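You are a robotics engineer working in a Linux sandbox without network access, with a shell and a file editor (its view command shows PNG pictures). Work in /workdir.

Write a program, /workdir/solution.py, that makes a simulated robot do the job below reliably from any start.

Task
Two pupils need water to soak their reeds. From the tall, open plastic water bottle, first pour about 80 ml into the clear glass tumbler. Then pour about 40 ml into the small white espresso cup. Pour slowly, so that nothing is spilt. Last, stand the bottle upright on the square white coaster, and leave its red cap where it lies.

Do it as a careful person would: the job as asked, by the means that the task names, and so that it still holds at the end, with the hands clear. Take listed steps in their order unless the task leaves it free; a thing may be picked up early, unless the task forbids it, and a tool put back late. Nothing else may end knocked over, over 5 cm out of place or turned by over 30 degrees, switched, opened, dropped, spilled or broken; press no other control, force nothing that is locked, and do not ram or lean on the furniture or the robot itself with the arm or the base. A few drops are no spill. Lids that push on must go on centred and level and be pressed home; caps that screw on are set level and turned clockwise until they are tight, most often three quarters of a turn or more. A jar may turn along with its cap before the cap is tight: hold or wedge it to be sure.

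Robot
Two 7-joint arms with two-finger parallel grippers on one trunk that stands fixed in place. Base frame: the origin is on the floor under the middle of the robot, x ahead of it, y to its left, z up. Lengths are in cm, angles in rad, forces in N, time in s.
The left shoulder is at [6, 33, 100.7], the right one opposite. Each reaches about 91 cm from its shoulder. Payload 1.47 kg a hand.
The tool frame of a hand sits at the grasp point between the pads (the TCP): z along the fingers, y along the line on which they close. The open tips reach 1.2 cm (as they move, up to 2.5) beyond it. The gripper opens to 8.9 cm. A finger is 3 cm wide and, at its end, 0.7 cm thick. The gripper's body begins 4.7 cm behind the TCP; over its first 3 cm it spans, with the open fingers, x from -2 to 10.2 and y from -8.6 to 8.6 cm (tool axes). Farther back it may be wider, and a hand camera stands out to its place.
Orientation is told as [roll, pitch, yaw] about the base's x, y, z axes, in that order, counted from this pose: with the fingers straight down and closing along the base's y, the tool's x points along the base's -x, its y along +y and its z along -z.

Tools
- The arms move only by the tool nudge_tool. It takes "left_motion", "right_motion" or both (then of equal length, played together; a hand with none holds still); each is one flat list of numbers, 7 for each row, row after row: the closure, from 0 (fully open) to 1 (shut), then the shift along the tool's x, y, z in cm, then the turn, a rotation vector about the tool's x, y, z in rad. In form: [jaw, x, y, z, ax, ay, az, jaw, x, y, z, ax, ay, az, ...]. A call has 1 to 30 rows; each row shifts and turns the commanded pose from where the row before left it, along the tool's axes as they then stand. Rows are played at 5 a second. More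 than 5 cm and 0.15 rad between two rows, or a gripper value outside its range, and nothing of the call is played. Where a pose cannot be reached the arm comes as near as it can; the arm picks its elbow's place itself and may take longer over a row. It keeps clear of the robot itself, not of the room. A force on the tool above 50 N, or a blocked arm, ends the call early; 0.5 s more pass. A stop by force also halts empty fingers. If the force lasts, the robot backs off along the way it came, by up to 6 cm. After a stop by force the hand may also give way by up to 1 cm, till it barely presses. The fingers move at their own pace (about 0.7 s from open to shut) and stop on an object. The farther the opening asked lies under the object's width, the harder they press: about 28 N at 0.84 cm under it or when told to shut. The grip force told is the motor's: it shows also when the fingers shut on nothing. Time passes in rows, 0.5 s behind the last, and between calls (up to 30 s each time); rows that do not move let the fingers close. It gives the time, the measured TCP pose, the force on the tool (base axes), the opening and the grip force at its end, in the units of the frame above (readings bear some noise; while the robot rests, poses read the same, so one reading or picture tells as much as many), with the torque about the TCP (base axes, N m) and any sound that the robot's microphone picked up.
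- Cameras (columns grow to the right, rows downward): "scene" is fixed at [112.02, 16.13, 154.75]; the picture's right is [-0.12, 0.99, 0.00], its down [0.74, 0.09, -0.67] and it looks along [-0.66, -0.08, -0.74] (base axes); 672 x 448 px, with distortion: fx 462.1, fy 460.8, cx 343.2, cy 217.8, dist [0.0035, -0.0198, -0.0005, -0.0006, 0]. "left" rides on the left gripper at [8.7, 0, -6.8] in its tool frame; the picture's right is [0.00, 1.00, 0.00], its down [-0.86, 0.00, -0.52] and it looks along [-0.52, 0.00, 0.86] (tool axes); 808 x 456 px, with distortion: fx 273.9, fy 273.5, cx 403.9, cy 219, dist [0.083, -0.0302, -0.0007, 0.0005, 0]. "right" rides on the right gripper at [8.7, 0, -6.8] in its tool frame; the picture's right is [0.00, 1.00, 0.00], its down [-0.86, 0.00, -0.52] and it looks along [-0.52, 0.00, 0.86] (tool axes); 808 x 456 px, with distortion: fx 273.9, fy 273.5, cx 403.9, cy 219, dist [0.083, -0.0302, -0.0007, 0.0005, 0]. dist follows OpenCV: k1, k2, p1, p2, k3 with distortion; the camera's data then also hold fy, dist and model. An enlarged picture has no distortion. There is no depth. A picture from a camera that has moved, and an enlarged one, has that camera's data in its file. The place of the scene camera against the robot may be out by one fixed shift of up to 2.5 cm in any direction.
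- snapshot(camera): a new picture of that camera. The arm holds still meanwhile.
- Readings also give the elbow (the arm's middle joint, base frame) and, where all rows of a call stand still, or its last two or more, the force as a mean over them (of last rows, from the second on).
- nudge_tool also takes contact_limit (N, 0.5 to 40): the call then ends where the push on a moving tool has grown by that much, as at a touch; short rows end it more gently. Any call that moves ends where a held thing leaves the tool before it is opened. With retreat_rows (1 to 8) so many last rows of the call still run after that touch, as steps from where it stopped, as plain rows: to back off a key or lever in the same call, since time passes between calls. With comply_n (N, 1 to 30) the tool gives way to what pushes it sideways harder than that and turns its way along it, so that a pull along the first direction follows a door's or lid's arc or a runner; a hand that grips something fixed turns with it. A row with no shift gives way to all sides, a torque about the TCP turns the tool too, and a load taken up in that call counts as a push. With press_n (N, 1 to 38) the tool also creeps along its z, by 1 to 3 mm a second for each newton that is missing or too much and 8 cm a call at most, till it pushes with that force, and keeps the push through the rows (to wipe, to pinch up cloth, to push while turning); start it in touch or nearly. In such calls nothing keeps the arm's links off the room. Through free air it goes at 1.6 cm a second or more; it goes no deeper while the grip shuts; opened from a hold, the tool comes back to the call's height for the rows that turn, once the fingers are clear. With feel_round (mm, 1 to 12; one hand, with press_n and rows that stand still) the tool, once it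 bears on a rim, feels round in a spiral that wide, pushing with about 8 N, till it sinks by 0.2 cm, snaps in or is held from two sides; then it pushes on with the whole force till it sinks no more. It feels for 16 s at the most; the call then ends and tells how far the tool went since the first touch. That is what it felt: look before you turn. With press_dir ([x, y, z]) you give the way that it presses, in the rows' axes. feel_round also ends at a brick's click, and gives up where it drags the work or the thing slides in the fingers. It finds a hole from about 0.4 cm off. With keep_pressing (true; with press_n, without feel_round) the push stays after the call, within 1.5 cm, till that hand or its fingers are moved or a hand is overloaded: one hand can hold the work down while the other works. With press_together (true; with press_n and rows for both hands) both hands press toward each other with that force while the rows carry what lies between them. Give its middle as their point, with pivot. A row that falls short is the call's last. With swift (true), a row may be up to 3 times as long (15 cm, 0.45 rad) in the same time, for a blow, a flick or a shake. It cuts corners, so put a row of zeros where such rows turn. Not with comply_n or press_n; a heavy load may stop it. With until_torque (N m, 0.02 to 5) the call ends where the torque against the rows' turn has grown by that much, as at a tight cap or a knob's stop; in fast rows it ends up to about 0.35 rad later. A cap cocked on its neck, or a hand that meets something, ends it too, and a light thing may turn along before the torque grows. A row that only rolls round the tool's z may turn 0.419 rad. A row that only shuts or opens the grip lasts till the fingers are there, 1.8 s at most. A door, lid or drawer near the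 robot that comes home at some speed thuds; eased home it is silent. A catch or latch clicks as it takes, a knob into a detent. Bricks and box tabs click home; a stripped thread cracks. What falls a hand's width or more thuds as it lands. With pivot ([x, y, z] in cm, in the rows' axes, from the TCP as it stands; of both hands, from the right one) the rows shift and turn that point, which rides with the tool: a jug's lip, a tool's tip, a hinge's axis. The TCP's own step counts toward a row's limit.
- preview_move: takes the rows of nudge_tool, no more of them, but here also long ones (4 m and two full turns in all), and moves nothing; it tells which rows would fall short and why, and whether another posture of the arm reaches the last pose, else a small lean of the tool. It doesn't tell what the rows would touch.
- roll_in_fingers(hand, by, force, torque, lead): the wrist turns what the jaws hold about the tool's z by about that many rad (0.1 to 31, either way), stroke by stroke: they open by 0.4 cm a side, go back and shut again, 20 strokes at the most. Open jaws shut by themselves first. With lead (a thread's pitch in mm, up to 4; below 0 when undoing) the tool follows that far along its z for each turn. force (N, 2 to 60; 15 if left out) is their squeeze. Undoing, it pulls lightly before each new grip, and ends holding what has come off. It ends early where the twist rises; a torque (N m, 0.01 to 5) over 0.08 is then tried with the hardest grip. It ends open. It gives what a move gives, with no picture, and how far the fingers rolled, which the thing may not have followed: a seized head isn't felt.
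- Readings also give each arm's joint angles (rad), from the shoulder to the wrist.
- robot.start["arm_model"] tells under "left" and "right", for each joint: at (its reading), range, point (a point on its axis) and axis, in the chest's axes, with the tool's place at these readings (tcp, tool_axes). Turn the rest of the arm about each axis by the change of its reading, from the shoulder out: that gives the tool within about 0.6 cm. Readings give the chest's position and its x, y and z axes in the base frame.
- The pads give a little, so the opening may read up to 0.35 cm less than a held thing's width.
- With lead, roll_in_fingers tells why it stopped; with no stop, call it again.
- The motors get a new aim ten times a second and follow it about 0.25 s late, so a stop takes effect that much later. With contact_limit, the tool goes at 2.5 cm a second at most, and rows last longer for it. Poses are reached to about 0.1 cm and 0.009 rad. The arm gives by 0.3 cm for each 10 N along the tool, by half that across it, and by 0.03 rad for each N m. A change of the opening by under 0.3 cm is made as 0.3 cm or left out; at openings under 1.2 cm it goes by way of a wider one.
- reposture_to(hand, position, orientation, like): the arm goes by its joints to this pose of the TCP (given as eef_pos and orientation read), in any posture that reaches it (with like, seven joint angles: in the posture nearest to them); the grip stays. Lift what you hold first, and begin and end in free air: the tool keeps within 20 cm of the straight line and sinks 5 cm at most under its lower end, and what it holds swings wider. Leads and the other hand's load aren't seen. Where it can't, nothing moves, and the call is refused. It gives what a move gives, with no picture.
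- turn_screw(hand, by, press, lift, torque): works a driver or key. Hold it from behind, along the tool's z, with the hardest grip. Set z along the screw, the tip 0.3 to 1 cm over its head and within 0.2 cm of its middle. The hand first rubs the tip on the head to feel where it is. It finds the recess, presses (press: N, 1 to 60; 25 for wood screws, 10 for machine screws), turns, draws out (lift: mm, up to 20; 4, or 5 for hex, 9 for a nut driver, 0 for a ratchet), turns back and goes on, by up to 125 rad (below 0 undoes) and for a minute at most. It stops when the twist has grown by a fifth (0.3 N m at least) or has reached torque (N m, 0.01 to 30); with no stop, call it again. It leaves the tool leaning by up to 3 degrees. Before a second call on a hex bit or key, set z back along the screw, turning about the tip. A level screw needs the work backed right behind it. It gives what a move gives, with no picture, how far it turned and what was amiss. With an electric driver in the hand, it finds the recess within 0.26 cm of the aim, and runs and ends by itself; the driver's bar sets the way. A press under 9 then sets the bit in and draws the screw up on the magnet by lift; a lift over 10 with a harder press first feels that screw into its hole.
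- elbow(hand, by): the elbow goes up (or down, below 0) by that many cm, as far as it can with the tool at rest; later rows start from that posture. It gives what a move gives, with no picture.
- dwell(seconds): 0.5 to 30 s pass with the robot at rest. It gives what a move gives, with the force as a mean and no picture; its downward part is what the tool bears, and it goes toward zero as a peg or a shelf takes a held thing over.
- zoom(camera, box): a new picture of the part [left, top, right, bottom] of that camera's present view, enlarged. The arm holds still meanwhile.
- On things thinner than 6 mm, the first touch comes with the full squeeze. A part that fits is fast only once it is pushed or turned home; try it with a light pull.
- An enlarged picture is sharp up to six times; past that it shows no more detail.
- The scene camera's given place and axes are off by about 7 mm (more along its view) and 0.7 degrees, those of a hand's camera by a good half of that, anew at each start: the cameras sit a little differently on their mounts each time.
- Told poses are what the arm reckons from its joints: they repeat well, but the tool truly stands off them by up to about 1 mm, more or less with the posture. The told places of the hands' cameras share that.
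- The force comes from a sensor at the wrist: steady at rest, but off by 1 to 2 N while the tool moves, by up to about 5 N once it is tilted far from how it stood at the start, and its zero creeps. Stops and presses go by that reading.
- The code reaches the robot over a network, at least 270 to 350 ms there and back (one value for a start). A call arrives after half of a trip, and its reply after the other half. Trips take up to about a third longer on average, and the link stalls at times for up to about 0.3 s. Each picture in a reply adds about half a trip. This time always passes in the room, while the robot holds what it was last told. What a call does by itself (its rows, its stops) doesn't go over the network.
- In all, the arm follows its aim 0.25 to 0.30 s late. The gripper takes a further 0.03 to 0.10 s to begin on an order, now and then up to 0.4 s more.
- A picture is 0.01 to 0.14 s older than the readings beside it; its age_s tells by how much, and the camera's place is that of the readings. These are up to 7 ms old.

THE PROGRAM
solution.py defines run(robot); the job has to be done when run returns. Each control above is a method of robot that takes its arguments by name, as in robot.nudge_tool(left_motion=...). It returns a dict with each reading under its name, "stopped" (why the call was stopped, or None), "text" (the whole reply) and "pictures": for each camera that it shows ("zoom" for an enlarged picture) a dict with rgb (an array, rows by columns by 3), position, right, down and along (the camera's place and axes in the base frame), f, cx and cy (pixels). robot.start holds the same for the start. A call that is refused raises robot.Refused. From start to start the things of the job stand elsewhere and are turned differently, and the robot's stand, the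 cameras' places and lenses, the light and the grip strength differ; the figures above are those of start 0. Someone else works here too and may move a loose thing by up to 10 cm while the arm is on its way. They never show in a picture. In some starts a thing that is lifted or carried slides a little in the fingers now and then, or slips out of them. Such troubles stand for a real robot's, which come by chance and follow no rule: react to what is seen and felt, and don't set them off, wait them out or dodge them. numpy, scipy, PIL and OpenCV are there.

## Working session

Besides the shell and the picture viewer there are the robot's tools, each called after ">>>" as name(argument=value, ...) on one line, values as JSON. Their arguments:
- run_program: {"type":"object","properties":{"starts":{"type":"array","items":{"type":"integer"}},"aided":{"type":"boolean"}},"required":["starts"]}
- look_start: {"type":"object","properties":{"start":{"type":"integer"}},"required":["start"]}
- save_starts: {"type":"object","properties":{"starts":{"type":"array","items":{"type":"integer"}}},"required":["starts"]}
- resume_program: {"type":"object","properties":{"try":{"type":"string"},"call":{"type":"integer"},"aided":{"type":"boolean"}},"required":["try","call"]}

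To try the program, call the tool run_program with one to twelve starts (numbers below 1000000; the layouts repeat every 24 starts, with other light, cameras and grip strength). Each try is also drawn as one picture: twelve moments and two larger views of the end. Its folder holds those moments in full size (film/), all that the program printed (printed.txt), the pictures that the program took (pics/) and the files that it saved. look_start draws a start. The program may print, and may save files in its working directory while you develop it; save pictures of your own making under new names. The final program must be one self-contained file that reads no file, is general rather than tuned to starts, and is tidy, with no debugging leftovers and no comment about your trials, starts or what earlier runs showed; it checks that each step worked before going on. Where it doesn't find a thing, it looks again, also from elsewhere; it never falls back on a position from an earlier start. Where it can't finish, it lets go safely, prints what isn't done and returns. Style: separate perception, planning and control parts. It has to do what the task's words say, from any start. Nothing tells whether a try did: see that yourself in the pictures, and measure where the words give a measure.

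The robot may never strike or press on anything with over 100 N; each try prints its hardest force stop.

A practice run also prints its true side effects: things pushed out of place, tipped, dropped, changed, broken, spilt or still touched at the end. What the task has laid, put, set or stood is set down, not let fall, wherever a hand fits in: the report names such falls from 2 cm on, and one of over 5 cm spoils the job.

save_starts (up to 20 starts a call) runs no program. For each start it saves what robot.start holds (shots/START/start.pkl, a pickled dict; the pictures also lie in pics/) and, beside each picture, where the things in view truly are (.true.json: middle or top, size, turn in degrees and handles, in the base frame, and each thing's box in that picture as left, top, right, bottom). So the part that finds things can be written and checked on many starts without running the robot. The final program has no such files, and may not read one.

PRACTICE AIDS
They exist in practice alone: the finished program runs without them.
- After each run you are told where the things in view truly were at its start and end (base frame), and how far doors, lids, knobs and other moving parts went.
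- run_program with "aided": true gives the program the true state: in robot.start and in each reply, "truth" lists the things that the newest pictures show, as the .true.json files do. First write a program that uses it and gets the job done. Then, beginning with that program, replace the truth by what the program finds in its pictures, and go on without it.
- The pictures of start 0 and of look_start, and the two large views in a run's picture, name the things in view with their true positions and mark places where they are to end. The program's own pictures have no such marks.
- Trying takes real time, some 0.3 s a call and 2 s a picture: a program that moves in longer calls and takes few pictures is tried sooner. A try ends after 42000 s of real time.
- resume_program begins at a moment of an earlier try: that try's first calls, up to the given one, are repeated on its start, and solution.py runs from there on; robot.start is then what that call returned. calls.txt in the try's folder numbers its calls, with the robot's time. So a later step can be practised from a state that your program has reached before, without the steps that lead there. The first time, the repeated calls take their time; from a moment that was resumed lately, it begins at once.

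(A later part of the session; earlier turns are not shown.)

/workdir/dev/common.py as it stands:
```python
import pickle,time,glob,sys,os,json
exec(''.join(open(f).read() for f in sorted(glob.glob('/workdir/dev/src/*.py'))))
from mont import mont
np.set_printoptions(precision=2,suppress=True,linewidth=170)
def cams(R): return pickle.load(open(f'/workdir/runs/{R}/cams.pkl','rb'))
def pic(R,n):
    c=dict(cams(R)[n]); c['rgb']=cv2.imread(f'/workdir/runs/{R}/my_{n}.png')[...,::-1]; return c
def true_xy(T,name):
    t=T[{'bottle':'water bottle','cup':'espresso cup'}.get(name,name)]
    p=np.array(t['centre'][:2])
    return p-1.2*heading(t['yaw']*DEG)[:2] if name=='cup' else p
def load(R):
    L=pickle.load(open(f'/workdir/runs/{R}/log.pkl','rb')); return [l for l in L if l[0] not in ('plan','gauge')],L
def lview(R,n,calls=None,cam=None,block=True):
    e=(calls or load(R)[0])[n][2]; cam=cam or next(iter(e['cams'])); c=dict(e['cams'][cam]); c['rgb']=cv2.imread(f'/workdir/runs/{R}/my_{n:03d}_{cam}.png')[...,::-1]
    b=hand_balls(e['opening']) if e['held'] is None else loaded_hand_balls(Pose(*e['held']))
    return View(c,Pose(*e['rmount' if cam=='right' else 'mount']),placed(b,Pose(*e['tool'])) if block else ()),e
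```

```bash
cd /workdir && sed -n 520,1050p solution.py
```

```text
        edge /= edge + 0.5
        unbroken = np.maximum(unbroken, np.sort(edge, axis=1)[:, 15:90].mean(1))
        brighter_below = np.maximum(brighter_below, (edge ** 3 * (slope.sum(-1) < 0)).mean(1))
    is_line = (unbroken == ndimage.maximum_filter1d(unbroken, 25)) & (unbroken > 0.35)
    peaks = sorted(10 + np.flatnonzero(is_line[10:-10]), key=lambda k: -unbroken[k])
    return [heights[k - 10 + brighter_below[k - 10:k + 11].argmax(), 0] for k in peaks]


def is_water_line(view, bottle, scale, height):
    """The water is a little greener than the label, and most so just under its surface."""
    def tint(middle):
        wall = view.sample(view.rgb, far_wall(bottle, scale, middle + np.linspace(-0.2, 0.2, 9)[:, None]))
        return np.median(np.log(wall + 20).mean(0) @ [-0.5, 1, -0.5])
    under = tint(height - 0.35)
    return 0.007 < under - tint(height + 0.35) and -0.004 < under - tint(1.0) < 0.06


def water_level(view, bottle, scale):
    """The water's depth in the upright bottle, or None. The label's top edge serves as a gauge mark."""
    lines = wall_lines(view, bottle, scale)
    level = min((height for height in lines if is_water_line(view, bottle, scale, height)), default=None)
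    if level is None or bottle.R[2, 2] < np.cos(2 * DEG):
        return None
    mark = next((height for height in lines if abs(height - LABEL_TOP) < 0.5 and height > level), None)
    if mark is not None:
        eye_height = bottle.inverse().apply(view.camera.p)[2]
        level -= (mark - LABEL_TOP) * (eye_height - level) / (eye_height - mark)
    elif level < LABEL_TOP - 1:
        return None
    return level + 0.8 * BODY_RADIUS * bottle.R[2, 0]


# ======================================================================================
# Planning: the arm and its room
# ======================================================================================

GRIP_HEIGHT, GRIP_PITCH = 11.5, 15 * DEG
OPEN_WIDTH, HOLD_WIDTH = 8.3, 5.5
GRIP_ON_BOTTLE = Pose(GRIP_HEIGHT * UP, pointing(0.0, GRIP_PITCH))
MARGIN = 1.5

WORK_AREA, WORK_RADIUS = np.array([70.0, 6.0, 77.0]), 36.0      # what the left hand can serve
SURVEY_ROUNDS = (   # where the camera stands and what it looks at, from the work area's middle
    (((-26, 6, 42), (-8, -6)), ((-15, -13, 42), (5, 1)), ((0, 21, 41), (2, -3)), ((-16, 18, 39), (2, 2))),
    (((-8, 28, 39), (-2, -6)), ((2, 8, 39), (14, 6)), ((-8, -6, 46), (4, -8)), ((-30, 0, 48), (-14, -2))),
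)
ELBOW_UP = np.array([0.5, 0.0, 0.0, 1.8, 0.0, 0.2, 0.0])        # leaves the wrist free to roll both ways
LOOKOUT = Pose(np.array([36.0, -36.0, 120.0]), turn(25 * DEG * UP) @ FINGERS_DOWN)     # of the right hand


class Arm:
    """Kinematics of one arm; like the robot, it follows a path with the least joint motion."""
    LONGEST_STRETCH = 63.8      # from the shoulder to the wrist

    def __init__(self, start, side):
        model = start["arm_model"][side]
        chest = Pose(np.array(start["chest position"]), np.array(start["chest axes"]).T)
        self.home = np.array(model["at"])
        self.low, self.high = np.array(model["range"]).T + [[0.06], [-0.06]]
        self.points = chest.apply(np.array(model["point"]))
        self.axes = unit(np.array(model["axis"]) @ chest.R.T)
        self.tool = chest @ Pose(np.array(model["tcp"]), np.array(model["tool_axes"]).T)
        self.shoulder = self.points[0]

    def forward(self, joints):
        link, points, axes = Pose(np.zeros(3), np.eye(3)), [], []
        for point, axis, angle in zip(self.points, self.axes, joints - self.home):
            points.append(link.apply(point))
            axes.append(link.R @ axis)
            R = turn(axis * angle)
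            link = link @ Pose(point - R @ point, R)
        return link @ self.tool, np.array(points), np.array(axes)

    def stretch(self, joints):
        return np.linalg.norm(self.forward(joints)[1][4] - self.shoulder)

    def solve(self, pose, joints):
        """Joint angles near the given ones that reach the pose, or None."""
        for _ in range(40):
            tool, points, axes = self.forward(joints)
            error = np.r_[(pose.p - tool.p) / 25, turn_vector(pose.R @ tool.R.T)]
            if np.linalg.norm(error) < 3e-3:
                return joints
            J = np.vstack([np.cross(axes, tool.p - points).T / 25, axes.T])
            step = J.T @ np.linalg.solve(J @ J.T + 2e-3 * np.eye(6), error)
            joints = np.clip(joints + step * min(1, 0.4 / np.abs(step).max()), self.low, self.high)
        return None

    def trace(self, path, joints):
        """Poses and joint angles all along a path, or None if some of it is out of reach."""
        states = [(self.forward(joints)[0], joints)]
        longest = max(self.LONGEST_STRETCH, self.stretch(joints) + 0.3)
        for goal in path:
            first = states[-1][0]
            count = int(first.steps_to(goal, 2.5, 0.15)) + 1
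            for k in range(1, count + 1):
                pose = first.toward(goal, k / count)
                joints = self.solve(pose, joints)
                if joints is None or self.stretch(joints) > longest:
                    return None
                states.append((pose, joints))
        return states

    def strain(self, joints):
        """Zero in an easy posture; grows toward full stretch and the joints' limits."""
        slack = np.minimum(joints - self.low, self.high - joints).min()
        return max(0, self.stretch(joints) - self.LONGEST_STRETCH + 3) / 3 + max(0, 0.2 - slack) / 0.2

    def wrist_balls(self, joints):
        _, points, axes = self.forward(joints)
        wrist, aside = points[4], axes[5]
        back = axes[4] * np.sign(axes[4] @ (points[3] - wrist))
        centres = [wrist, wrist - 2 * aside, wrist + 6.5 * aside,
                   wrist + 6.5 * aside + 7 * back, wrist + 2 * aside + 14 * back, wrist + 22 * back]
        return np.column_stack([centres, np.full(len(centres), 5.0)])


def hand_balls(opening):
    """Balls (x, y, z, radius) that cover the gripper and its camera, in the tool frame."""
    pad = opening / 2
    half = [(x, pad + out, z, r) for x in (-0.8, 0.8)
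            for out, z, r in ((0.2, 1.5, 0.9), (0.5, 0, 1.0), (0.6, -1.4, 1.1), (0.8, -2.8, 1.2))]
    half += [(0, pad + 1.3, -4.5, 1.8), (0, pad / 2 + 4.6, -7.2, 1.9), (0, 4.8, -9.5, 2.3),
             (0, 2.2, -8.5, 3.4), (0, 1.5, -12, 4.2)]
    middle = [(-3.8, 0, -10.5, 2.6), (0, 0, -16, 5.0), (0, 0, -21, 4.6), (0, 0, -26, 4.6),
              (9.3, 0, -7.8, 2.3)]
    return np.vstack([half, np.array(half) * [1, -1, 1, 1], middle])


def bottle_balls():
    body = [(0, 0, z, 3.1) for z in np.linspace(3.1, 13.3, 9)]
    neck = [(0, 0, z, r) for z, r in ((15, 2.65), (16.5, 2.15), (18, 1.65), (19.6, 1.65), (21, 1.35))]
    heel = np.column_stack([circle(2.5, 0.6, all_round(16)), np.full(16, 0.6)])
    return np.vstack([body, neck, heel])


def placed(balls, pose):
    return np.column_stack([pose.apply(balls[:, :3]), balls[:, 3]])


def loaded_hand_balls(held):
    return np.vstack([hand_balls(HOLD_WIDTH), placed(bottle_balls(), held)])


def sagging_balls(held):
    """The room, in the tool frame, that the tilted bottle swings into if it slips in the fingers."""
    sags = [slipped(held, np.zeros(3), -angle * DEG, 1.0) for angle in (12, 24)]
    return np.vstack([placed(bottle_balls(), bottle) for bottle in sags])


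def columns_of(desk, names):
    """Upright cylinders (x, y, radius, top) that hold the named things."""
    columns = [(*desk.places[n], SHAPES[n].radius, desk.z + SHAPES[n].top) for n in names]
    if "cup" in names:
        columns.append((*desk.places["cup"], CUP_HANDLE_REACH, desk.z + CUP_HANDLE_TOP))
    return np.array(columns).reshape(-1, 4)


def obstacles(desk, names=VESSELS):
    return np.vstack([columns_of(desk, names), desk.clutter, (0, 0, 1e3, desk.z + LOW_CLUTTER)])


def gaps(balls, columns):
    """How far each ball's centre is beside, and over, each column."""
    beside = np.linalg.norm(balls[:, None, :2] - columns[:, :2], axis=-1) - columns[:, 2]
    return np.maximum(beside, 0), balls[:, 2:3] - columns[:, 3]


def clearance(balls, columns):
    beside, over = gaps(balls, columns)
    return (np.hypot(beside, np.maximum(over, 0)) - balls[:, 3:]).min()


def lift_needed(balls, columns, margin):
    beside, over = gaps(balls, columns)
    room = (balls[:, 3:] + margin) ** 2 - beside ** 2
    return np.max(np.sqrt(np.abs(room)) - over, where=room > 0, initial=0.0)


def least_clearance(arm, states, balls, columns):
    return min(clearance(np.vstack([placed(balls, pose), arm.wrist_balls(joints)]), columns)
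               for pose, joints in states)


def raised(pose, desk):
    """The same pose at the height at which the hand, with the bottle or without, clears everything."""
    height = max(obstacles(desk)[:, 3].max() + 3.0 + GRIP_HEIGHT, desk.z + MOUTH_HEIGHT + 7.0)
    return Pose(at_height(pose.p, height), pose.R)


def at_least_raised(pose, desk):
    return max(pose, raised(pose, desk), key=lambda option: option.p[2])


def viewing_pose(eye, target):
    sight = np.subtract(target, eye)
    dip = np.arctan2(-sight[2], np.hypot(*sight[:2]))
    R = pointing(azimuth_of(sight), dip - CAMERA_DIP + 5 * DEG)
    return Pose(eye - R @ CAMERA_ON_TOOL.p, R)


def survey_poses(stations):
    return [viewing_pose(WORK_AREA + eye, WORK_AREA + (*target, 0)) for eye, target in stations]


def looking_past_bottle(pose, point, aside, down):
    """The pose shifted, at its height, till the point shows at these slopes from the camera's axis."""
    camera = pose @ CAMERA_ON_TOOL
    ray = camera.R @ [aside, down, 1.0]
    return pose.shifted(point - camera.p - ray * (point[2] - camera.p[2]) / ray[2])


def search_poses(arm, desk, name):
    """Level poses, to the left of where a thing last stood, from which a held bottle does not hide it."""
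    straight = azimuth_of(desk.point(name) - arm.shoulder)
    for swing, aside, down in ((5, 0.9, 0.4), (-15, 0.75, 0.3), (25, 1.05, 0.45), (40, 0.85, 0.2)):
        level = raised(Pose(np.zeros(3), pointing(straight + swing * DEG, GRIP_PITCH)), desk)
        yield looking_past_bottle(level, desk.mark(name), aside, down)


# ======================================================================================
# Planning: taking the bottle and setting it down
# ======================================================================================


def upright(foot, azimuth):
    return Pose(foot, turn(azimuth * UP))


def backed_off(grip, distance):
    """A pose on the way to a grip: straight behind it at first, then curving upward."""
    return grip.shifted(-distance * grip.R[:, 2] + 0.1 * max(0, distance - 6) ** 2 * UP)


def way_up(arm, joints, desk, pose, held):
    """Straight up and then upright, drawing in toward the shoulder as far as the arm needs it."""
    top, straight = at_least_raised(pose, desk), azimuth_of(pose.p - arm.shoulder)
    carrying = Pose(top.p, turn(straight * UP) @ held.R.T)
    for back in np.arange(0, 25, 3):
        inward = -back * heading(straight)
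        path = [pose.toward(top, 0.6), top.shifted(inward / 3), carrying.shifted(inward)]
        states = arm.trace(path, joints)
        if states and arm.stretch(states[-1][1]) < arm.LONGEST_STRETCH - 2:
            return path
    return [top, carrying]


def choose_side(arm, joints, desk, foot, route):
    """The azimuth from which the open hand has most room round a bottle that stands at `foot`.

    `route` gives the path of the hand for a grip pose.
    """
    straight = azimuth_of(foot - arm.shoulder)
    balls, columns, options = hand_balls(OPEN_WIDTH), obstacles(desk), []
    for swing in np.arange(-56, 41, 8) * DEG:
        states = arm.trace(route(upright(foot, straight + swing) @ GRIP_ON_BOTTLE), joints)
        if states is None:
            continue
        room = least_clearance(arm, states, balls, columns[:-1])
        strain = max(arm.strain(q) for _, q in states[len(states) // 2:])
        options.append((min(room, 2.5) - 0.7 * strain - 0.6 * abs(swing), room, straight + swing))
    if not options or max(options)[1] < -0.5:
        raise Setback("the hand has no free way there")
    return max(options)[2]


# ======================================================================================
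# Planning: where to hold the bottle for a pour
# ======================================================================================

RIM_GAP = 0.7           # between the bottle's neck and the rim that it pours over
LIP_SETBACK = {"tumbler": 1.3, "cup": 0.9}      # the stream arcs forward from the lip


@dataclass
class Stance:
    """A way to hold the bottle over a vessel: the tool pose for every tilt of the bottle."""
    lip: np.ndarray     # where the lip would be without any lift
    azimuth: float      # the way that the mouth points
    spin: float         # of the hand round the bottle's axis; at 0 it would be on top
    held: Pose
    tilts: tuple = (0.0,)
    lifts: tuple = (0.0,)
    strain: float = 0.0

    def lift(self, tilt):
        return np.interp(tilt, self.tilts, self.lifts)

    def pose(self, tilt):
        lean = turn(self.azimuth * UP) @ turn([0, tilt, 0])
        foot = self.lip + self.lift(tilt) * UP - lean @ [MOUTH_RADIUS, 0, MOUTH_HEIGHT]
        return Pose(foot, lean @ turn(self.spin * UP)) @ self.held.inverse()

    def run_up(self, tilt):
        return [self.pose(t) for t in np.linspace(self.tilts[0], tilt, 4)]

    def way_in(self, desk):
        """Upright on high, tilted there with the vessel in full view, then over the vessel and down."""
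        tilt = self.tilts[0]
        low = self.pose(tilt).shifted(max(1.0, 10.0 - self.lift(tilt)) * UP + 3.0 * heading(self.azimuth))
        balls = placed(np.vstack([loaded_hand_balls(self.held), sagging_balls(self.held)]), low)
        low = low.shifted(lift_needed(balls, obstacles(desk), MARGIN) * UP)
        over = at_least_raised(low, desk)
        high = looking_past_bottle(over, self.lip, 0.88 * np.sign(self.spin), -0.3)
        return [Pose(high.p, self.pose(0.0).R), high, over, low]


def with_lifts(stance, desk, name, tilts, wrists=None):
    """The stance with the lip, at each tilt, as low as the room round the vessel allows."""
    flat = replace(stance, tilts=(0.0,), lifts=(0.0,))
    own = columns_of(desk, [name])
    others = obstacles(desk, [other for other in VESSELS if other != name])
    balls, sagging, lifts = loaded_hand_balls(stance.held), sagging_balls(stance.held), []
    for k, pose in enumerate(map(flat.pose, tilts)):
        body = placed(balls if wrists is None else np.vstack([balls, wrists[k]]), pose)
        lifts.append(max(lift_needed(body, own, RIM_GAP), lift_needed(body, others[:-1], MARGIN),
                         lift_needed(placed(sagging, pose), others[:-1], RIM_GAP),
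                         lift_needed(body, others[-1:], 0.3)))
    return replace(stance, tilts=tuple(tilts), lifts=tuple(lifts))


def fit_stance(arm, joints, desk, name, stance, tilts, from_afar):
    """The stance fitted to the vessel and the whole arm, or None if it is out of reach."""
    lip = desk.point(name, SHAPES[name].top) - LIP_SETBACK[name] * heading(stance.azimuth)
    stance = with_lifts(replace(stance, lip=lip), desk, name, tilts)
    if from_afar:
        states = arm.trace(stance.way_in(desk), joints)
        if states is None:
            return None
        joints = states[-1][1]
    wrists, strain = [], 0.0
    for tilt in tilts:
        states = arm.trace([stance.pose(tilt)], joints)
        if states is None:
            return None
        pose, joints = states[-1]
        wrists.append(placed(arm.wrist_balls(joints), pose.inverse()))
        strain = max(strain, arm.strain(joints))
    return with_lifts(replace(stance, strain=strain), desk, name, tilts, wrists)


def choose_stance(arm, joints, desk, name, held, tilts, first_flow):
    """The stance in easy reach in which the water has the shortest fall.

    A hand that lies flatter reaches farther, but its camera sees less of the vessel.
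    """
    straight = azimuth_of(desk.point(name) - arm.shoulder)
    options = []
    for side in (1, -1):
        for swing in np.arange(-50, 51, 12.5) * DEG:
            for spin, drawback in ((50 * DEG, 0.0), (62 * DEG, 0.0), (68 * DEG, 0.7), (74 * DEG, 1.2)):
                draft = Stance(np.zeros(3), straight - side * (85 * DEG + swing), side * spin, held)
                stance = fit_stance(arm, joints, desk, name, draft, tilts, from_afar=True)
                if stance is not None:
                    cost = stance.lift(first_flow) + stance.strain + 0.6 * abs(swing) + 0.5 * (side < 0)
                    options.append((cost + drawback, stance))
    if not options:
        raise Setback(f"the {name} is out of reach")
    return min(options, key=lambda option: option[0])[1]


# ======================================================================================
# Planning: how far and how long to tilt
# ======================================================================================

ROW_TIME, MOST_ROWS = 0.2, 30
CALL_PAUSE = 0.9        # the arm rests this long between two calls
WEIR = 24.3             # flow from the level bottle, per cube of the water's height over the lip
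POUR_HEAD = 0.8         # a slow stream that does not yet break up into drops
TIP_RATE, BACK_RATE = 5 * DEG, 10 * DEG
RUN_UP = 9 * DEG        # a pour begins and ends this far short of the tilt at which water comes


def bottle_slices(top):
    edges = np.linspace(BOTTLE_HEIGHTS[0], top, 151)
    heights = (edges[1:] + edges[:-1]) / 2
    return heights, np.interp(heights, BOTTLE_HEIGHTS, BOTTLE_BORES), edges[1] - edges[0]


def volume_at_level(level):
    _, radii, thickness = bottle_slices(level)
    return np.pi * thickness * np.sum(radii ** 2)


def volume_at_tilt(tilt, head):
    """What the tilted bottle holds with the surface `head` above its lip."""
    heights, radii, thickness = bottle_slices(MOUTH_HEIGHT)
    tilt, head = np.asarray(tilt)[..., None], np.asarray(head)[..., None]
    surface = BOTTLE_BORES[-1] - ((MOUTH_HEIGHT - heights) * np.cos(tilt) + head) / np.sin(tilt)
    cut = np.clip(surface / radii, -1, 1)
    return thickness * np.sum(radii ** 2 * (np.arccos(cut) - cut * np.sqrt(1 - cut ** 2)), axis=-1)


def tilt_for(volume, head=0.0):
    tilts = np.arange(115, 30, -1) * DEG
    return np.interp(volume, volume_at_tilt(tilts, head), tilts)


def flow(volume, tilt):
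    heads = np.linspace(0, 2, 11)
    head = np.interp(volume, volume_at_tilt(tilt, heads), heads)
    return WEIR * (1 + 2 * np.cos(tilt)) * head ** 3


def outflow(volume, tilts):
    """What runs out while the rows with these tilts are played."""
    rows = np.arange(len(tilts))
    ends = (rows + 1) * ROW_TIME + rows // MOST_ROWS * CALL_PAUSE
    times = np.column_stack([ends - 0.999 * ROW_TIME, ends]).ravel()
    step, left = 0.05, volume
    for tilt in np.interp(np.arange(0, ends[-1], step), times, np.r_[tilts[0], np.repeat(tilts, 2)[:-1]]):
        left -= step * flow(left, tilt)
    return volume - left


def plan_tilts(volume, amount):
    """The tilt for each row of a pour: tip to a steady stream, keep it up, and break off in time."""
    ramp, left = [tilt_for(volume) - RUN_UP], volume
    while left > max(volume - amount - 5, 3):
        ramp.append(min(ramp[-1] + TIP_RATE * ROW_TIME, tilt_for(left, POUR_HEAD)))
        left -= ROW_TIME * flow(left, ramp[-1])
    rest = tilt_for(volume - amount) - RUN_UP

    def broken_off(moment):
        rows = np.arange(len(ramp) + MOST_ROWS)
        tilts = (np.interp(np.minimum(rows, moment), rows[:len(ramp)], ramp)
                 - BACK_RATE * ROW_TIME * np.maximum(rows - moment, 0))
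        return tilts[(rows <= moment) | (tilts > rest)]

    moments = np.arange(0, len(ramp), 0.5)
    return broken_off(np.interp(amount, [outflow(volume, broken_off(m)) for m in moments], moments))


# ======================================================================================
# Control: one hand
# ======================================================================================


class Hand:
    """Moves one hand along paths given in the base frame, and keeps its latest readings."""
    CLOSURES, WIDTHS = (1.0, 0.3, 0.0), (0.0, 6.2, 8.88)
    FORCE_PER_CM = 17.0

    def __init__(self, robot, side):
        self.robot, self.side = robot, side
        self.arm = Arm(robot.start, side)
        self.reply = robot.start
        self.aim = self.pose        # rows count from the commanded pose, not the measured one
        self.closure = 0.0
        self.mount = AS_TOLD

    def reading(self, name):
        return np.array(self.reply[f"{self.side}_{name}"], float)

    @property
    def pose(self):
        R = Rotation.from_euler("xyz", self.reading("orientation")).as_matrix() @ FINGERS_DOWN
        return Pose(self.reading("eef_pos"), R)

    @property
    def joints(self):
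        return self.reading("joint angles")

    def play(self, poses, **options):
        """One call, with a row for each pose. Gives the reason if it was stopped."""
        rows, last = [], self.aim
        for pose in poses:
            step = last.inverse() @ pose
            rows += [float(v) for v in (self.closure, *step.p, *turn_vector(step.R))]
            last = pose
        self.reply = self.robot.nudge_tool(**{f"{self.side}_motion": rows}, **options)
        strayed = self.reply["stopped"] or last.steps_to(self.pose, 0.5, 0.03) > 1
        self.aim = self.pose if strayed else last.toward(self.pose, 0.3)
        return self.reply["stopped"]

    def follow(self, path, speed=9.0, turn_speed=0.35):
        """Go through the poses, easing in and out so that the water stays calm."""
        keys = [self.aim, *path]
        spans = [max(a.steps_to(b, speed, turn_speed), 1e-6) for a, b in zip(keys, path)]
        times = np.r_[0, np.cumsum(spans)]
        calls = int(times[-1] / ROW_TIME / (MOST_ROWS - 3)) + 1
        rows = int(times[-1] / ROW_TIME / calls) + 3
        eased = (1 - np.cos(np.pi * np.arange(1, rows + 1) / rows)) / 2
        for call in range(calls):
            spots = np.interp((call + eased) / calls * times[-1], times, np.arange(len(keys)))
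            legs = np.minimum(spots.astype(int), len(path) - 1)
            stopped = self.play([keys[k].toward(keys[k + 1], s - k) for k, s in zip(legs, spots)])
            if stopped:
                raise Setback("the bottle slipped") if "left the tool" in stopped else Failure(stopped)
        if self.pose.steps_to(path[-1], 0.8, 0.04) > 1:
            raise Setback(f"the {self.side} arm fell short of its aim")

    def open_to(self, width):
        self.closure = np.interp(width, self.WIDTHS, self.CLOSURES)
        self.play([self.aim])

    def squeeze(self, force):
        """Close on the soft bottle step by step, until the grip has about that force."""
        width, missing = 2 * BODY_RADIUS + 1.15, force
        while missing > 3.5 and width > 4.8:
            width -= np.clip(missing / self.FORCE_PER_CM, 0.31, 0.55)
            self.open_to(width)
            self.play([self.aim])
            missing = force - self.reading("gripper_force")

    def reposture(self, pose, like):
        orientation = Rotation.from_matrix(pose.R @ FINGERS_DOWN.T).as_euler("xyz")
        self.reply = self.robot.reposture_to(hand=self.side, position=pose.p.tolist(),
                                             orientation=orientation.tolist(), like=like.tolist())
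        self.aim = self.pose

    def lift_elbow(self):
        with suppress(self.robot.Refused):
            self.reply = self.robot.elbow(hand=self.side, by=20)
            self.aim = self.pose

    def upward_force(self):
        return self.robot.dwell(seconds=1.0)[f"{self.side}_mean force"][2]

    def look(self, blockers):
        return View(self.robot.snapshot(camera=self.side)["pictures"][self.side], self.mount, blockers)

    def look_closer(self, view, points, blockers=()):
        """An enlarged picture of the part of the present view that holds the points."""
        size = np.array(view.clear.shape[::-1])
        pixels = view.project(points).reshape(-1, 2)
        pixels = np.clip(pixels[pixels[:, 0] > -size[0]], 20, size - 20)
        box = [int(v) for v in (*pixels.min(0) - 20, *pixels.max(0) + 20)]
        return View(self.robot.zoom(camera=self.side, box=box)["pictures"]["zoom"], self.mount, blockers)
```

```bash
cd /workdir && sed -n 1050,1480p solution.py
```

```text
# ======================================================================================
# Control: the job
# ======================================================================================

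MOVED_AT_MOST = 13.0    # how far from its last place a thing is looked for
SIGHT_TILT = 64 * DEG   # up to this tilt the camera sees the vessel under the bottle's mouth
SLIP_AT_POUR = (1.8, 11 * DEG)      # the most that the bottle may have slid and turned in the fingers
GRIP_FORCE = 13.0       # holds the tilted bottle without crushing its thin plastic
LARGEST_DOSES = {"tumbler": 78.0, "cup": 33.0}      # too little can be topped up, too much stays
ENOUGH = 0.92           # share of a serving from which on it is not topped up
TRIES, POURS, REGRIPS = 4, 6, 10


class Job:
    def __init__(self, robot):
        self.start = robot.start
        self.hand, self.helper = Hand(robot, "left"), Hand(robot, "right")
        self.arm = self.hand.arm
        self.desk = None
        self.held = None        # the bottle's pose in the tool frame
        self.gripped = None     # the same as the camera saw it when the fingers closed
        self.trim = AS_TOLD     # takes the error out of the bottle's pose as the camera sees it
        self.scale = None       # how the fingers flatten the bottle
        self.volume = None
        self.last_served = None
        self.poured = dict.fromkeys(VESSELS, 0.0)
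        self.on_coaster = False

    # ---- looking ---------------------------------------------------------------------

    def in_the_way(self):
        if self.held is None:
            return placed(hand_balls(self.hand.reading("opening")), self.hand.pose)
        return placed(loaded_hand_balls(self.held), self.hand.pose)

    def look(self):
        return self.hand.look(self.in_the_way())

    def survey(self):
        """Look from several sides until all the things are found, and learn how the cameras sit."""
        views = [View(self.start["pictures"]["left"], blockers=self.in_the_way())]
        self.helper.follow([LOOKOUT], speed=15)
        first = survey_poses(SURVEY_ROUNDS[0])[0].shifted(8 * UP)
        self.hand.follow([Pose(at_height(self.hand.aim.p, LOOKOUT.p[2]), self.hand.aim.R)], speed=15)
        self.hand.reposture(first, self.arm.solve(first, ELBOW_UP))
        for stations in SURVEY_ROUNDS:
            for pose in survey_poses(stations):
                if self.arm.trace([pose], self.hand.joints):
                    self.hand.follow([pose], speed=15, turn_speed=0.45)
                    views.append(self.look())
            z = rough_desk_height(views[1:], WORK_AREA, WORK_RADIUS)
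            places = {name: agreed_place(views, name, at_height(WORK_AREA, z + shape.mark), WORK_RADIUS)
                      for name, shape in SHAPES.items()}
            missing = [name for name, place in places.items() if place is None]
            if not missing:
                break
        else:
            raise Failure("could not find the " + " and the ".join(missing))
        self.hand.mount, self.desk = settle(views, Desk(z, places))
        for view in views:
            view.cover(placed(bottle_balls(), upright(self.desk.point("bottle"), 0.0)))
        self.desk.clutter = tall_clutter(views, self.desk, WORK_AREA, WORK_RADIUS)
        view = self.helper.look(self.in_the_way())
        point, sureness = spot_thing(view, "coaster", self.desk.mark("coaster"), 2.0)
        if sureness >= 1:
            self.helper.mount = AS_TOLD.shifted((self.desk.mark("coaster") - point) @ view.told.R)

    def find(self, name, view, hand=None):
        """Bring a thing's place up to date from the present view. Tells whether it shows."""
        point = confirm_thing(view, name, self.desk.mark(name))
        if point is None:
            point, sureness = spot_thing(view, name, self.desk.mark(name), MOVED_AT_MOST)
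            if 0.5 < sureness < 1.2:
                around = point + circle(SHAPES[name].radius + 1, 0, all_round(24))
                closer = (hand or self.hand).look_closer(view, around, self.in_the_way())
                point, sureness = spot_thing(closer, name, point, 1.0)
            if sureness < 1:
                return False
        self.desk.places[name] = point[:2]
        return True

    def search(self, name):
        """Look for a thing that has gone out of sight, from one side after another."""
        self.rise()
        if self.held is None:
            poses = survey_poses(sum(SURVEY_ROUNDS, ()))
        else:
            poses = search_poses(self.arm, self.desk, name)
        for pose in poses:
            if self.arm.trace([pose], self.hand.joints):
                self.move([pose])
                if self.find(name, self.look()):
                    return
        raise Failure(f"the {name} is no longer to be seen")

    def has_moved(self, name, place):
        return np.linalg.norm(self.desk.places[name] - place) > 1.5

    def is_as_planned(self, name, view):
        """Whether a thing, and the vessels if they show, still stand where they did."""
        before = dict(self.desk.places)
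        if not self.find(name, view):
            self.search(name)
            return False
        for other in sorted(set(VESSELS) - {name}):
            self.find(other, view)
        return not any(self.has_moved(*entry) for entry in before.items())

    def see_hold(self):
        """Measure how the bottle now sits in the fingers. Gives the view, or None if that doesn't show."""
        view, tool = self.look(), self.hand.pose
        bottle = locate_held_bottle(view, tool @ self.gripped, tool.p, self.scale)
        if bottle is None:
            return None
        self.held = tool.inverse() @ bottle @ self.trim
        return view

    def check_hold(self):
        for _ in range(TRIES):
            view = self.see_hold()
            if view is not None:
                return view
            self.move([self.hand.aim.shifted(0.7 * UP)])
        raise Setback("the camera does not show how the bottle sits in the fingers")

    def has_slipped(self, slide=1.3, angle=6 * DEG):
        return self.held.inverse().steps_to(GRIP_ON_BOTTLE, slide, angle) > 1

    # ---- carrying --------------------------------------------------------------------

    def move(self, path, **pace):
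        try:
            self.hand.follow(path, **pace)
        finally:
            self.feel_bottle()

    def feel_bottle(self):
        if self.held is not None and self.hand.reading("gripper_force") < 3:
            self.desk.places["bottle"] = (self.hand.pose @ self.held).p[:2]
            self.let_go()
            raise Setback("the bottle slipped out of the fingers")

    def rise(self):
        """Go straight up, clear of everything, and bring a held bottle upright."""
        if self.held is None:
            self.move([at_least_raised(self.hand.aim, self.desk)])
        else:
            self.move(way_up(self.arm, self.hand.joints, self.desk, self.hand.aim, self.held))

    def let_go(self):
        self.held = None
        for width in (5.8, 6.4, OPEN_WIDTH):
            self.hand.open_to(width)
        self.move([backed_off(self.hand.aim, 6), backed_off(self.hand.aim, 8)], speed=5)
        self.rise()

    # ---- taking the bottle -----------------------------------------------------------

    def approach(self):
        """Close in on the bottle, look by look. Gives its pose, or None if it has been moved."""
        stages = (17, 13, 10, 7, 4, 0)
        azimuth = choose_side(self.arm, self.hand.joints, self.desk, self.desk.point("bottle"),
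                              lambda grip: [backed_off(grip, distance) for distance in stages])
        standing = upright(self.desk.point("bottle"), azimuth)
        self.move([raised(backed_off(standing @ GRIP_ON_BOTTLE, stages[0]), self.desk)], speed=15)
        self.hand.lift_elbow()
        if not self.is_as_planned("bottle", self.look()):
            return None
        for distance in stages:
            self.move([backed_off(standing @ GRIP_ON_BOTTLE, distance)])
            view = self.look()
            seen = locate_standing_bottle(view, standing)
            if seen is None:
                self.find("bottle", view)
                self.move([backed_off(standing @ GRIP_ON_BOTTLE, max(distance, 7))])
                self.rise()
                return None
            ring = (seen @ RING_ON_BOTTLE).p
            self.desk.places["bottle"] = ring[:2]
            standing = upright(self.desk.point("bottle"), azimuth)
        self.trim = seen.inverse() @ upright(ring - RING_HEIGHT * UP, azimuth)
        return seen @ self.trim

    def take_bottle(self):
        self.hand.open_to(OPEN_WIDTH)
        for _ in range(TRIES):
            bottle = self.approach()
            if bottle is not None:
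                break
        else:
            raise Failure("could not get the fingers round the bottle")
        self.move([bottle @ GRIP_ON_BOTTLE])
        self.hand.squeeze(GRIP_FORCE)
        self.held = self.hand.pose.inverse() @ bottle
        self.gripped = self.held @ self.trim.inverse()
        self.feel_bottle()
        width = squeezed_width(self.look(), bottle @ self.trim.inverse(), self.hand.reading("opening"))
        self.scale = squeezed(width)
        self.move([self.hand.aim.shifted(1.5 * UP)], speed=3)
        self.check_hold()
        self.rise()

    def take_anew(self):
        self.put_back()
        self.take_bottle()

    def ensure_good_hold(self):
        """Take the bottle anew if it has slid or turned too far in the fingers. Gives the last view."""
        view = self.check_hold()
        for _ in range(REGRIPS):
            if not self.has_slipped():
                break
            self.take_anew()
            view = self.check_hold()
        return view

    # ---- pouring ---------------------------------------------------------------------

    def gauge(self):
        """The water in the bottle, once two looks against different backgrounds agree; else None."""
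        readings = []
        for swing in (14, -28, -12, 26, 14, -21):
            view = self.ensure_good_hold()
            bottle = self.hand.pose @ self.held
            wall = far_wall(bottle, self.scale, np.array([[0.0], [SHOULDER + 0.5]]))
            level = water_level(self.hand.look_closer(view, wall), bottle, self.scale)
            if level is not None:
                readings.append(volume_at_level(level))
                alike = [volume for volume in readings if abs(volume - readings[-1]) < 3]
                if len(alike) > 1:
                    return np.mean(alike)
            aim = self.hand.aim
            inward = 0.0 if level is not None else at_height(self.desk.point("bottle") - aim.p, 0) / 2
            other = Pose(aim.p + inward, turn(swing * DEG * UP) @ righting(bottle.R[:, 2]) @ aim.R)
            if self.arm.trace([other], self.hand.joints):
                self.move([other])
        return None

    def line_up(self, name, first, deepest):
        """Bring the lip over the vessel. Gives the stance, or None if the vessel or the bottle shifted."""
        tilts = np.linspace(min(SIGHT_TILT, first - 4 * DEG), deepest, 9)
        stance = choose_stance(self.arm, self.hand.joints, self.desk, name, self.held, tilts, first + RUN_UP)
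        way = stance.way_in(self.desk)
        for leg in (way[:2], way[2:]):
            self.move(leg)
            view = self.check_hold()
            if self.has_slipped(*SLIP_AT_POUR) or not self.is_as_planned(name, view):
                return None
        stance = replace(stance, held=self.held)
        stance = fit_stance(self.arm, self.hand.joints, self.desk, name, stance, tilts, from_afar=False)
        if stance is None:
            return None
        self.move(stance.run_up(first), speed=6, turn_speed=0.2)
        self.check_hold()
        if self.has_slipped(*SLIP_AT_POUR) or stance.held.steps_to(self.held, 1.5, 5 * DEG) > 1:
            return None
        return replace(stance, held=self.held)

    def pour(self, name, amount):
        tilts = plan_tilts(self.volume, amount)
        for _ in range(REGRIPS):
            stance = self.line_up(name, tilts[0], tilts.max())
            if stance is not None:
                break
            self.rise()
            self.ensure_good_hold()
        else:
            raise Failure(f"could not bring the bottle over the {name}")
        for first in range(0, len(tilts), MOST_ROWS):
            if self.hand.play([stance.pose(tilt) for tilt in tilts[first:first + MOST_ROWS]]):
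                break
        self.book(name, amount)
        self.feel_bottle()
        self.move(stance.run_up(tilts[0])[::-1] + stance.way_in(self.desk)[-1:], speed=7, turn_speed=0.25)
        place = self.desk.places[name]
        if self.find(name, self.check_hold()) and self.has_moved(name, place):
            print(f"The {name} was moved during the pour; some water may have missed it.")
        self.rise()

    def book(self, name, amount):
        self.last_served = name
        self.poured[name] += amount
        self.volume -= amount

    def is_served(self, name):
        return self.poured[name] > ENOUGH * SERVINGS[name]

    def take_stock(self):
        """Gauge the bottle, and correct by it the amount that was last poured."""
        left = self.gauge()
        if left is None:
            self.take_anew()
            left = self.gauge()
        if self.last_served is None:
            if left is None:
                raise Setback("the water level in the bottle cannot be read")
            self.volume = left
        elif left is None:
            print(f"No level to be read; the amount in the {self.last_served} is reckoned from the flow.")
        else:
            self.book(self.last_served, self.volume - left)

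    def serve(self, name):
        """Pour, see by the bottle's level what came out, and top up if it was too little."""
        for _ in range(POURS):
            if self.is_served(name):
                return
            wanted = SERVINGS[name] - self.poured[name]
            if self.volume < wanted + 5:
                raise Failure("there is too little water in the bottle")
            self.pour(name, min(wanted, LARGEST_DOSES[name]))
            self.take_stock()
        if not self.is_served(name):
            raise Failure(f"too little water runs into the {name}")

    # ---- setting the bottle down -----------------------------------------------------

    def hover_over(self, foot):
        """Carry the bottle to above a spot. Gives the azimuth at which the hand has room there."""
        def route(grip):
            way_out = [backed_off(grip, 6), raised(backed_off(grip, 8), self.desk)]
            return [raised(grip, self.desk), grip, *way_out]
        azimuth = choose_side(self.arm, self.hand.joints, self.desk, foot, route)
        self.move([raised(upright(foot, azimuth) @ self.held.inverse(), self.desk)])
        return azimuth

    def lower_to(self, foot, azimuth):
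        self.see_hold()
        self.move([upright(foot, azimuth) @ self.held.inverse()], speed=6)

    def set_down(self, foot, azimuth):
        """Lower the bottle until the desk bears it, and let go."""
        self.lower_to(foot + 1.5 * UP, azimuth)
        hanging = self.hand.upward_force()
        way_down = [self.hand.aim.shifted(-drop * UP) for drop in np.arange(0.1, 3.0, 0.1)]
        self.hand.play(way_down, contact_limit=3)
        for pose in way_down:
            if pose.p[2] < self.hand.aim.p[2]:
                if self.hand.upward_force() > hanging + 0.7:
                    self.desk.places["bottle"] = foot[:2]
                    return self.let_go()
                self.hand.play([pose])
        raise Failure("the bottle does not come to stand")

    def put_back(self):
        """Stand the bottle where it was taken from, or on the coaster if a vessel stands there now."""
        foot = self.desk.point("bottle")
        if clearance(placed(bottle_balls(), upright(foot, 0.0)), columns_of(self.desk, VESSELS)) < -0.5:
            foot = self.desk.mark("coaster")
        self.set_down(foot, self.hover_over(foot))

    def watch_coaster(self):
        """The right hand's camera keeps the coaster in sight while the bottle hides it from the left's."""
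        return self.find("coaster", self.helper.look(self.in_the_way()), self.helper)

    def stand_on_coaster(self):
        for again in range(TRIES):
            place = self.desk.places["coaster"]
            azimuth = self.hover_over(self.desk.mark("coaster"))
            if not self.watch_coaster() and not again:
                self.search("coaster")
            elif not self.has_moved("coaster", place):
                self.lower_to(self.desk.mark("coaster") + 5 * UP, azimuth)
                self.watch_coaster()
                if not self.has_moved("coaster", place):
                    return self.set_down(self.desk.mark("coaster"), azimuth)
                self.rise()
        raise Failure("could not bring the bottle over the coaster")

    def see_bottle_on_coaster(self):
        view = self.look()
        self.find("coaster", view)
        if not self.find("bottle", view):
            self.search("bottle")
        return not self.has_moved("bottle", self.desk.places["coaster"])

    # ---- the whole -------------------------------------------------------------------

    def attempt(self):
        """Take the bottle and do what is still to be done."""
        self.take_bottle()
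        if not all(map(self.is_served, VESSELS)):
            self.take_stock()
            for name in VESSELS:
                self.serve(name)
        self.stand_on_coaster()
        self.on_coaster = self.see_bottle_on_coaster()
        if not self.on_coaster:
            raise Setback("the bottle does not stand on the middle of the coaster")

    def do(self):
        self.survey()
        for again in range(TRIES + 2):
            try:
                if again:
                    self.free_hand()
                    self.search("bottle")
                return self.attempt()
            except Setback as setback:
                print(f"Setback: {setback}.")
        raise Failure("there were too many setbacks")

    def free_hand(self):
        """Stand a held bottle back where it was taken from, and move the hand clear."""
        if self.desk is not None:
            self.rise()
        if self.held is not None:
            self.put_back()

    def report(self):
        for name, amount in SERVINGS.items():
            state = "Done" if self.is_served(name) else "NOT done"
            print(f"{state}: {amount:.0f} ml into the {name} ({self.poured[name]:.0f} ml poured).")
        print(f"{'Done' if self.on_coaster else 'NOT done'}: the bottle stood on the coaster.")


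def run(robot):
    job = Job(robot)
    try:
        job.do()
    except (Failure, robot.Refused) as trouble:
        print(f"Cannot finish: {trouble}.")
        try:
            job.free_hand()
        except (Failure, robot.Refused) as further:
            print(f"Cannot put the bottle back: {further}.")
    job.report()
```

```bash
cd /workdir && ls runs/019_start33518 | head -30; wc runs/019_*/trace.txt; cat dev/slips.py; python dev/slips.py 019 | tail -60
```

```text
calls.txt
film
film.png
log.pkl
my_000_left.png
my_000_right.png
my_000_scene.png
my_005_left.png
my_007_left.png
my_009_left.png
my_011_left.png
my_012_right.png
my_016_left.png
my_018_left.png
my_020_left.png
my_022_left.png
my_024_left.png
my_026_left.png
my_028_left.png
my_038_left.png
my_040_left.png
my_042_left.png
my_043_zoom.png
my_045_left.png
my_046_zoom.png
my_049_left.png
my_050_zoom.png
my_052_left.png
my_054_left.png
my_056_left.png
   144   2072  12667 runs/019_start19422/trace.txt
   223   3247  20055 runs/019_start33518/trace.txt
   135   1848  11482 runs/019_start36/trace.txt
   156   2141  13481 runs/019_start38/trace.txt
    95   1297   7918 runs/019_start44/trace.txt
   175   2500  15310 runs/019_start54/trace.txt
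    96   1339   8124 runs/019_start68/trace.txt
   146   2028  12633 runs/019_start77069/trace.txt
  1170  16472 101670 total
import re,sys,glob,numpy as np
for f in sorted(sum((glob.glob(f'/workdir/runs/{a}*/trace.txt') for a in sys.argv[1:]),[])):
    last=None; ev=[]; F=[]; T=0
    for l in open(f):
        if ' width ' in l: last=(0,0,float(re.search(r't=([\d.]+)',l)[1]))
        m=re.search(r't=([\d.]+).* hold \[(.*?)\] \[(.*?)\] (\S+) (\S+)',l)
        if m and last:
            t=float(m[1]); z=float(m[2].split()[2]); a=float(m[3].split()[1]); F.append(float(m[5]))
            if abs(z-last[0])>0.25 or abs(a-last[1])>1.2: ev.append((round(z-last[0],1),round(a-last[1])))
            T+=t-last[2]; last=(z,a,t)
    if F: print(f.split('/')[3],'F %.1f'%np.mean(F),'T %d'%T,ev)
019_start19422 F 10.0 T 224 [(-0.9, -1), (-0.1, -22), (-0.4, 0), (-0.5, -2), (-0.3, -1), (-0.0, -4)]
019_start33518 F 11.3 T 284 [(-0.5, -24), (-0.3, 2), (-0.4, -2), (-0.2, -20), (-0.3, 0), (-0.2, -24), (-1.5, -5), (-0.4, 0), (-0.6, -3), (-1.3, -6), (-0.5, -2), (-0.3, -4), (-0.3, -1), (-0.3, 0)]
019_start36 F 12.9 T 217 [(-0.3, -15), (-0.3, 0), (-0.3, -1)]
019_start38 F 11.5 T 234 [(0.0, -2), (-0.0, -3), (-0.6, -2), (-0.5, -2), (-0.5, -2), (-0.1, -4), (-0.5, -1), (-0.6, -2)]
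019_start44 F 12.7 T 159 []
019_start54 F 13.7 T 260 [(-0.7, -14), (-0.2, -2), (-0.0, -3), (-0.2, -5), (-0.5, -1), (-0.0, -5), (-0.6, -2), (-0.4, -3)]
019_start68 F 11.3 T 167 []
019_start77069 F 11.7 T 184 [(-0.4, -22), (-0.7, -2), (-1.1, -4), (-0.5, -2), (-0.4, -6), (-0.1, -11), (-0.4, -3)]
```

```bash
cd /workdir && cat dev/drops.py; cat dev/vv.py; grep -hE "gauge|pour|book|stance" runs/019_start33518/trace.txt | head -40; for d in runs/019_*; do echo $d; cat $d/printed.txt | tail -5; done
```

```text
from common import *
ims=[];lab=[]
for R in sys.argv[1:]:
    calls,L=load(R)
    for l in open(f'/workdir/runs/{R}/trace.txt'):
        if 'DROPS' in l and 'tumbler' in l:
            n=int(l.split()[0][1:]); v,e=lview(R,n,calls); ims.append(v.rgb.astype(np.uint8)[:,100:-100,::-1].copy()); lab.append(f'{R} {n}')
mont(ims,'m1.png',3,1,lab)
from vess import *
ims=[];lab=[]
for R in sys.argv[1:]:
    calls,L=load(R)
    for l in open(f'/workdir/runs/{R}/trace.txt'):
        if 'VERIFY' in l:
            n=int(l.split()[0][1:]); name=l.split()[-1]
            v,e=lview(R,n,calls); rs,zs,M,P=rz_map(v,name,true_xy(e['true'],name),75.1); pk=peaks(rs,zs,M); print(R,n,name,np.array(pk).tolist())
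            im=v.rgb.astype(np.uint8)[...,::-1].copy()
            for (r,z,_),c in zip(pk,((0,0,255),(0,255,0),(255,0,0))):
                for p in v.project(at_height(P,75.1+z)+circle(r,0,all_round(24))): cv2.circle(im,tuple(np.int32(p.round())),2,c,-1)
            c=np.int32(v.project(at_height(P,79))); x=np.clip(c[0]-230,0,max(0,im.shape[1]-460)); ims.append(im[:,x:x+460]); lab.append(f'{R} {n}')
mont(ims,'m1.png',3,0.9,lab)
#46 t=96.8 r=221 stance az -94 spin 50 [5.3  4.29 3.26 2.2  1.66 1.48 1.3  1.13 1.03]
#95 t=187.1 r=435 stance az -94 spin 50 [5.3  4.29 3.26 2.2  1.66 1.48 1.3  1.13 1.03]
#149 t=285.4 r=685 stance az -94 spin 62 [5.3  4.29 3.26 2.2  1.66 1.48 1.3  1.13 1.03]
#240 t=435.6 r=953 stance az -94 spin 50 [5.3  4.29 3.26 2.2  1.66 1.48 1.3  1.13 1.03]
#286 t=519.9 r=1098 stance az -94 spin 62 [5.3  4.29 3.26 2.2  1.66 1.48 1.3  1.13 1.03]
#344 t=632.9 r=2145 stance az 74 spin -74 [8.89 7.83 6.74 5.62 4.47 3.63 3.2  2.83 2.95]
runs/019_start19422
Done: 80 ml into the tumbler (84 ml poured).
Done: 40 ml into the cup (41 ml poured).
Done: the bottle stood on the coaster.
real 2308 sim 461.2
runs/019_start33518
Done: 80 ml into the tumbler (74 ml poured).
Done: 40 ml into the cup (38 ml poured).
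Done: the bottle stood on the coaster.
real 2456 sim 716.8
runs/019_start36
Done: 80 ml into the tumbler (80 ml poured).
Done: 40 ml into the cup (39 ml poured).
Done: the bottle stood on the coaster.
real 2255 sim 399.9
runs/019_start38
Done: 80 ml into the tumbler (82 ml poured).
Done: 40 ml into the cup (43 ml poured).
Done: the bottle stood on the coaster.
real 2326 sim 474.0
runs/019_start44
Done: 80 ml into the tumbler (74 ml poured).
Done: 40 ml into the cup (42 ml poured).
Done: the bottle stood on the coaster.
real 1890 sim 280.7
runs/019_start54
Done: 80 ml into the tumbler (85 ml poured).
Done: 40 ml into the cup (39 ml poured).
Done: the bottle stood on the coaster.
real 2638 sim 551.3
runs/019_start68
Done: 80 ml into the tumbler (81 ml poured).
Done: 40 ml into the cup (40 ml poured).
Done: the bottle stood on the coaster.
real 2068 sim 290.7
runs/019_start77069
Done: 80 ml into the tumbler (82 ml poured).
Done: 40 ml into the cup (40 ml poured).
Done: the bottle stood on the coaster.
real 2029 sim 475.5
```

```bash
cd /workdir && awk 'length>110' solution.py; python -m pyflakes solution.py 2>&1 | head; cat dev/count.py; cp solution.py dev/final_v2.py
```

```text
python3.13: No module named pyflakes
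import sys,glob,re
for d in sorted(glob.glob(f'/workdir/runs/{sys.argv[1]}_start*')):
    rows=[l.split() for l in open(d+'/calls.txt')]
    def groups(kind,gap):
        t=[float(r[1]) for r in rows if r[3]==kind]
        return [round(x) for i,x in enumerate(t) if i==0 or x-t[i-1]>gap]
    print(d.split('/')[-1],'end',rows[-1][1],'approaches',groups('elbow',6),'set-downs',groups('dwell',25))
```

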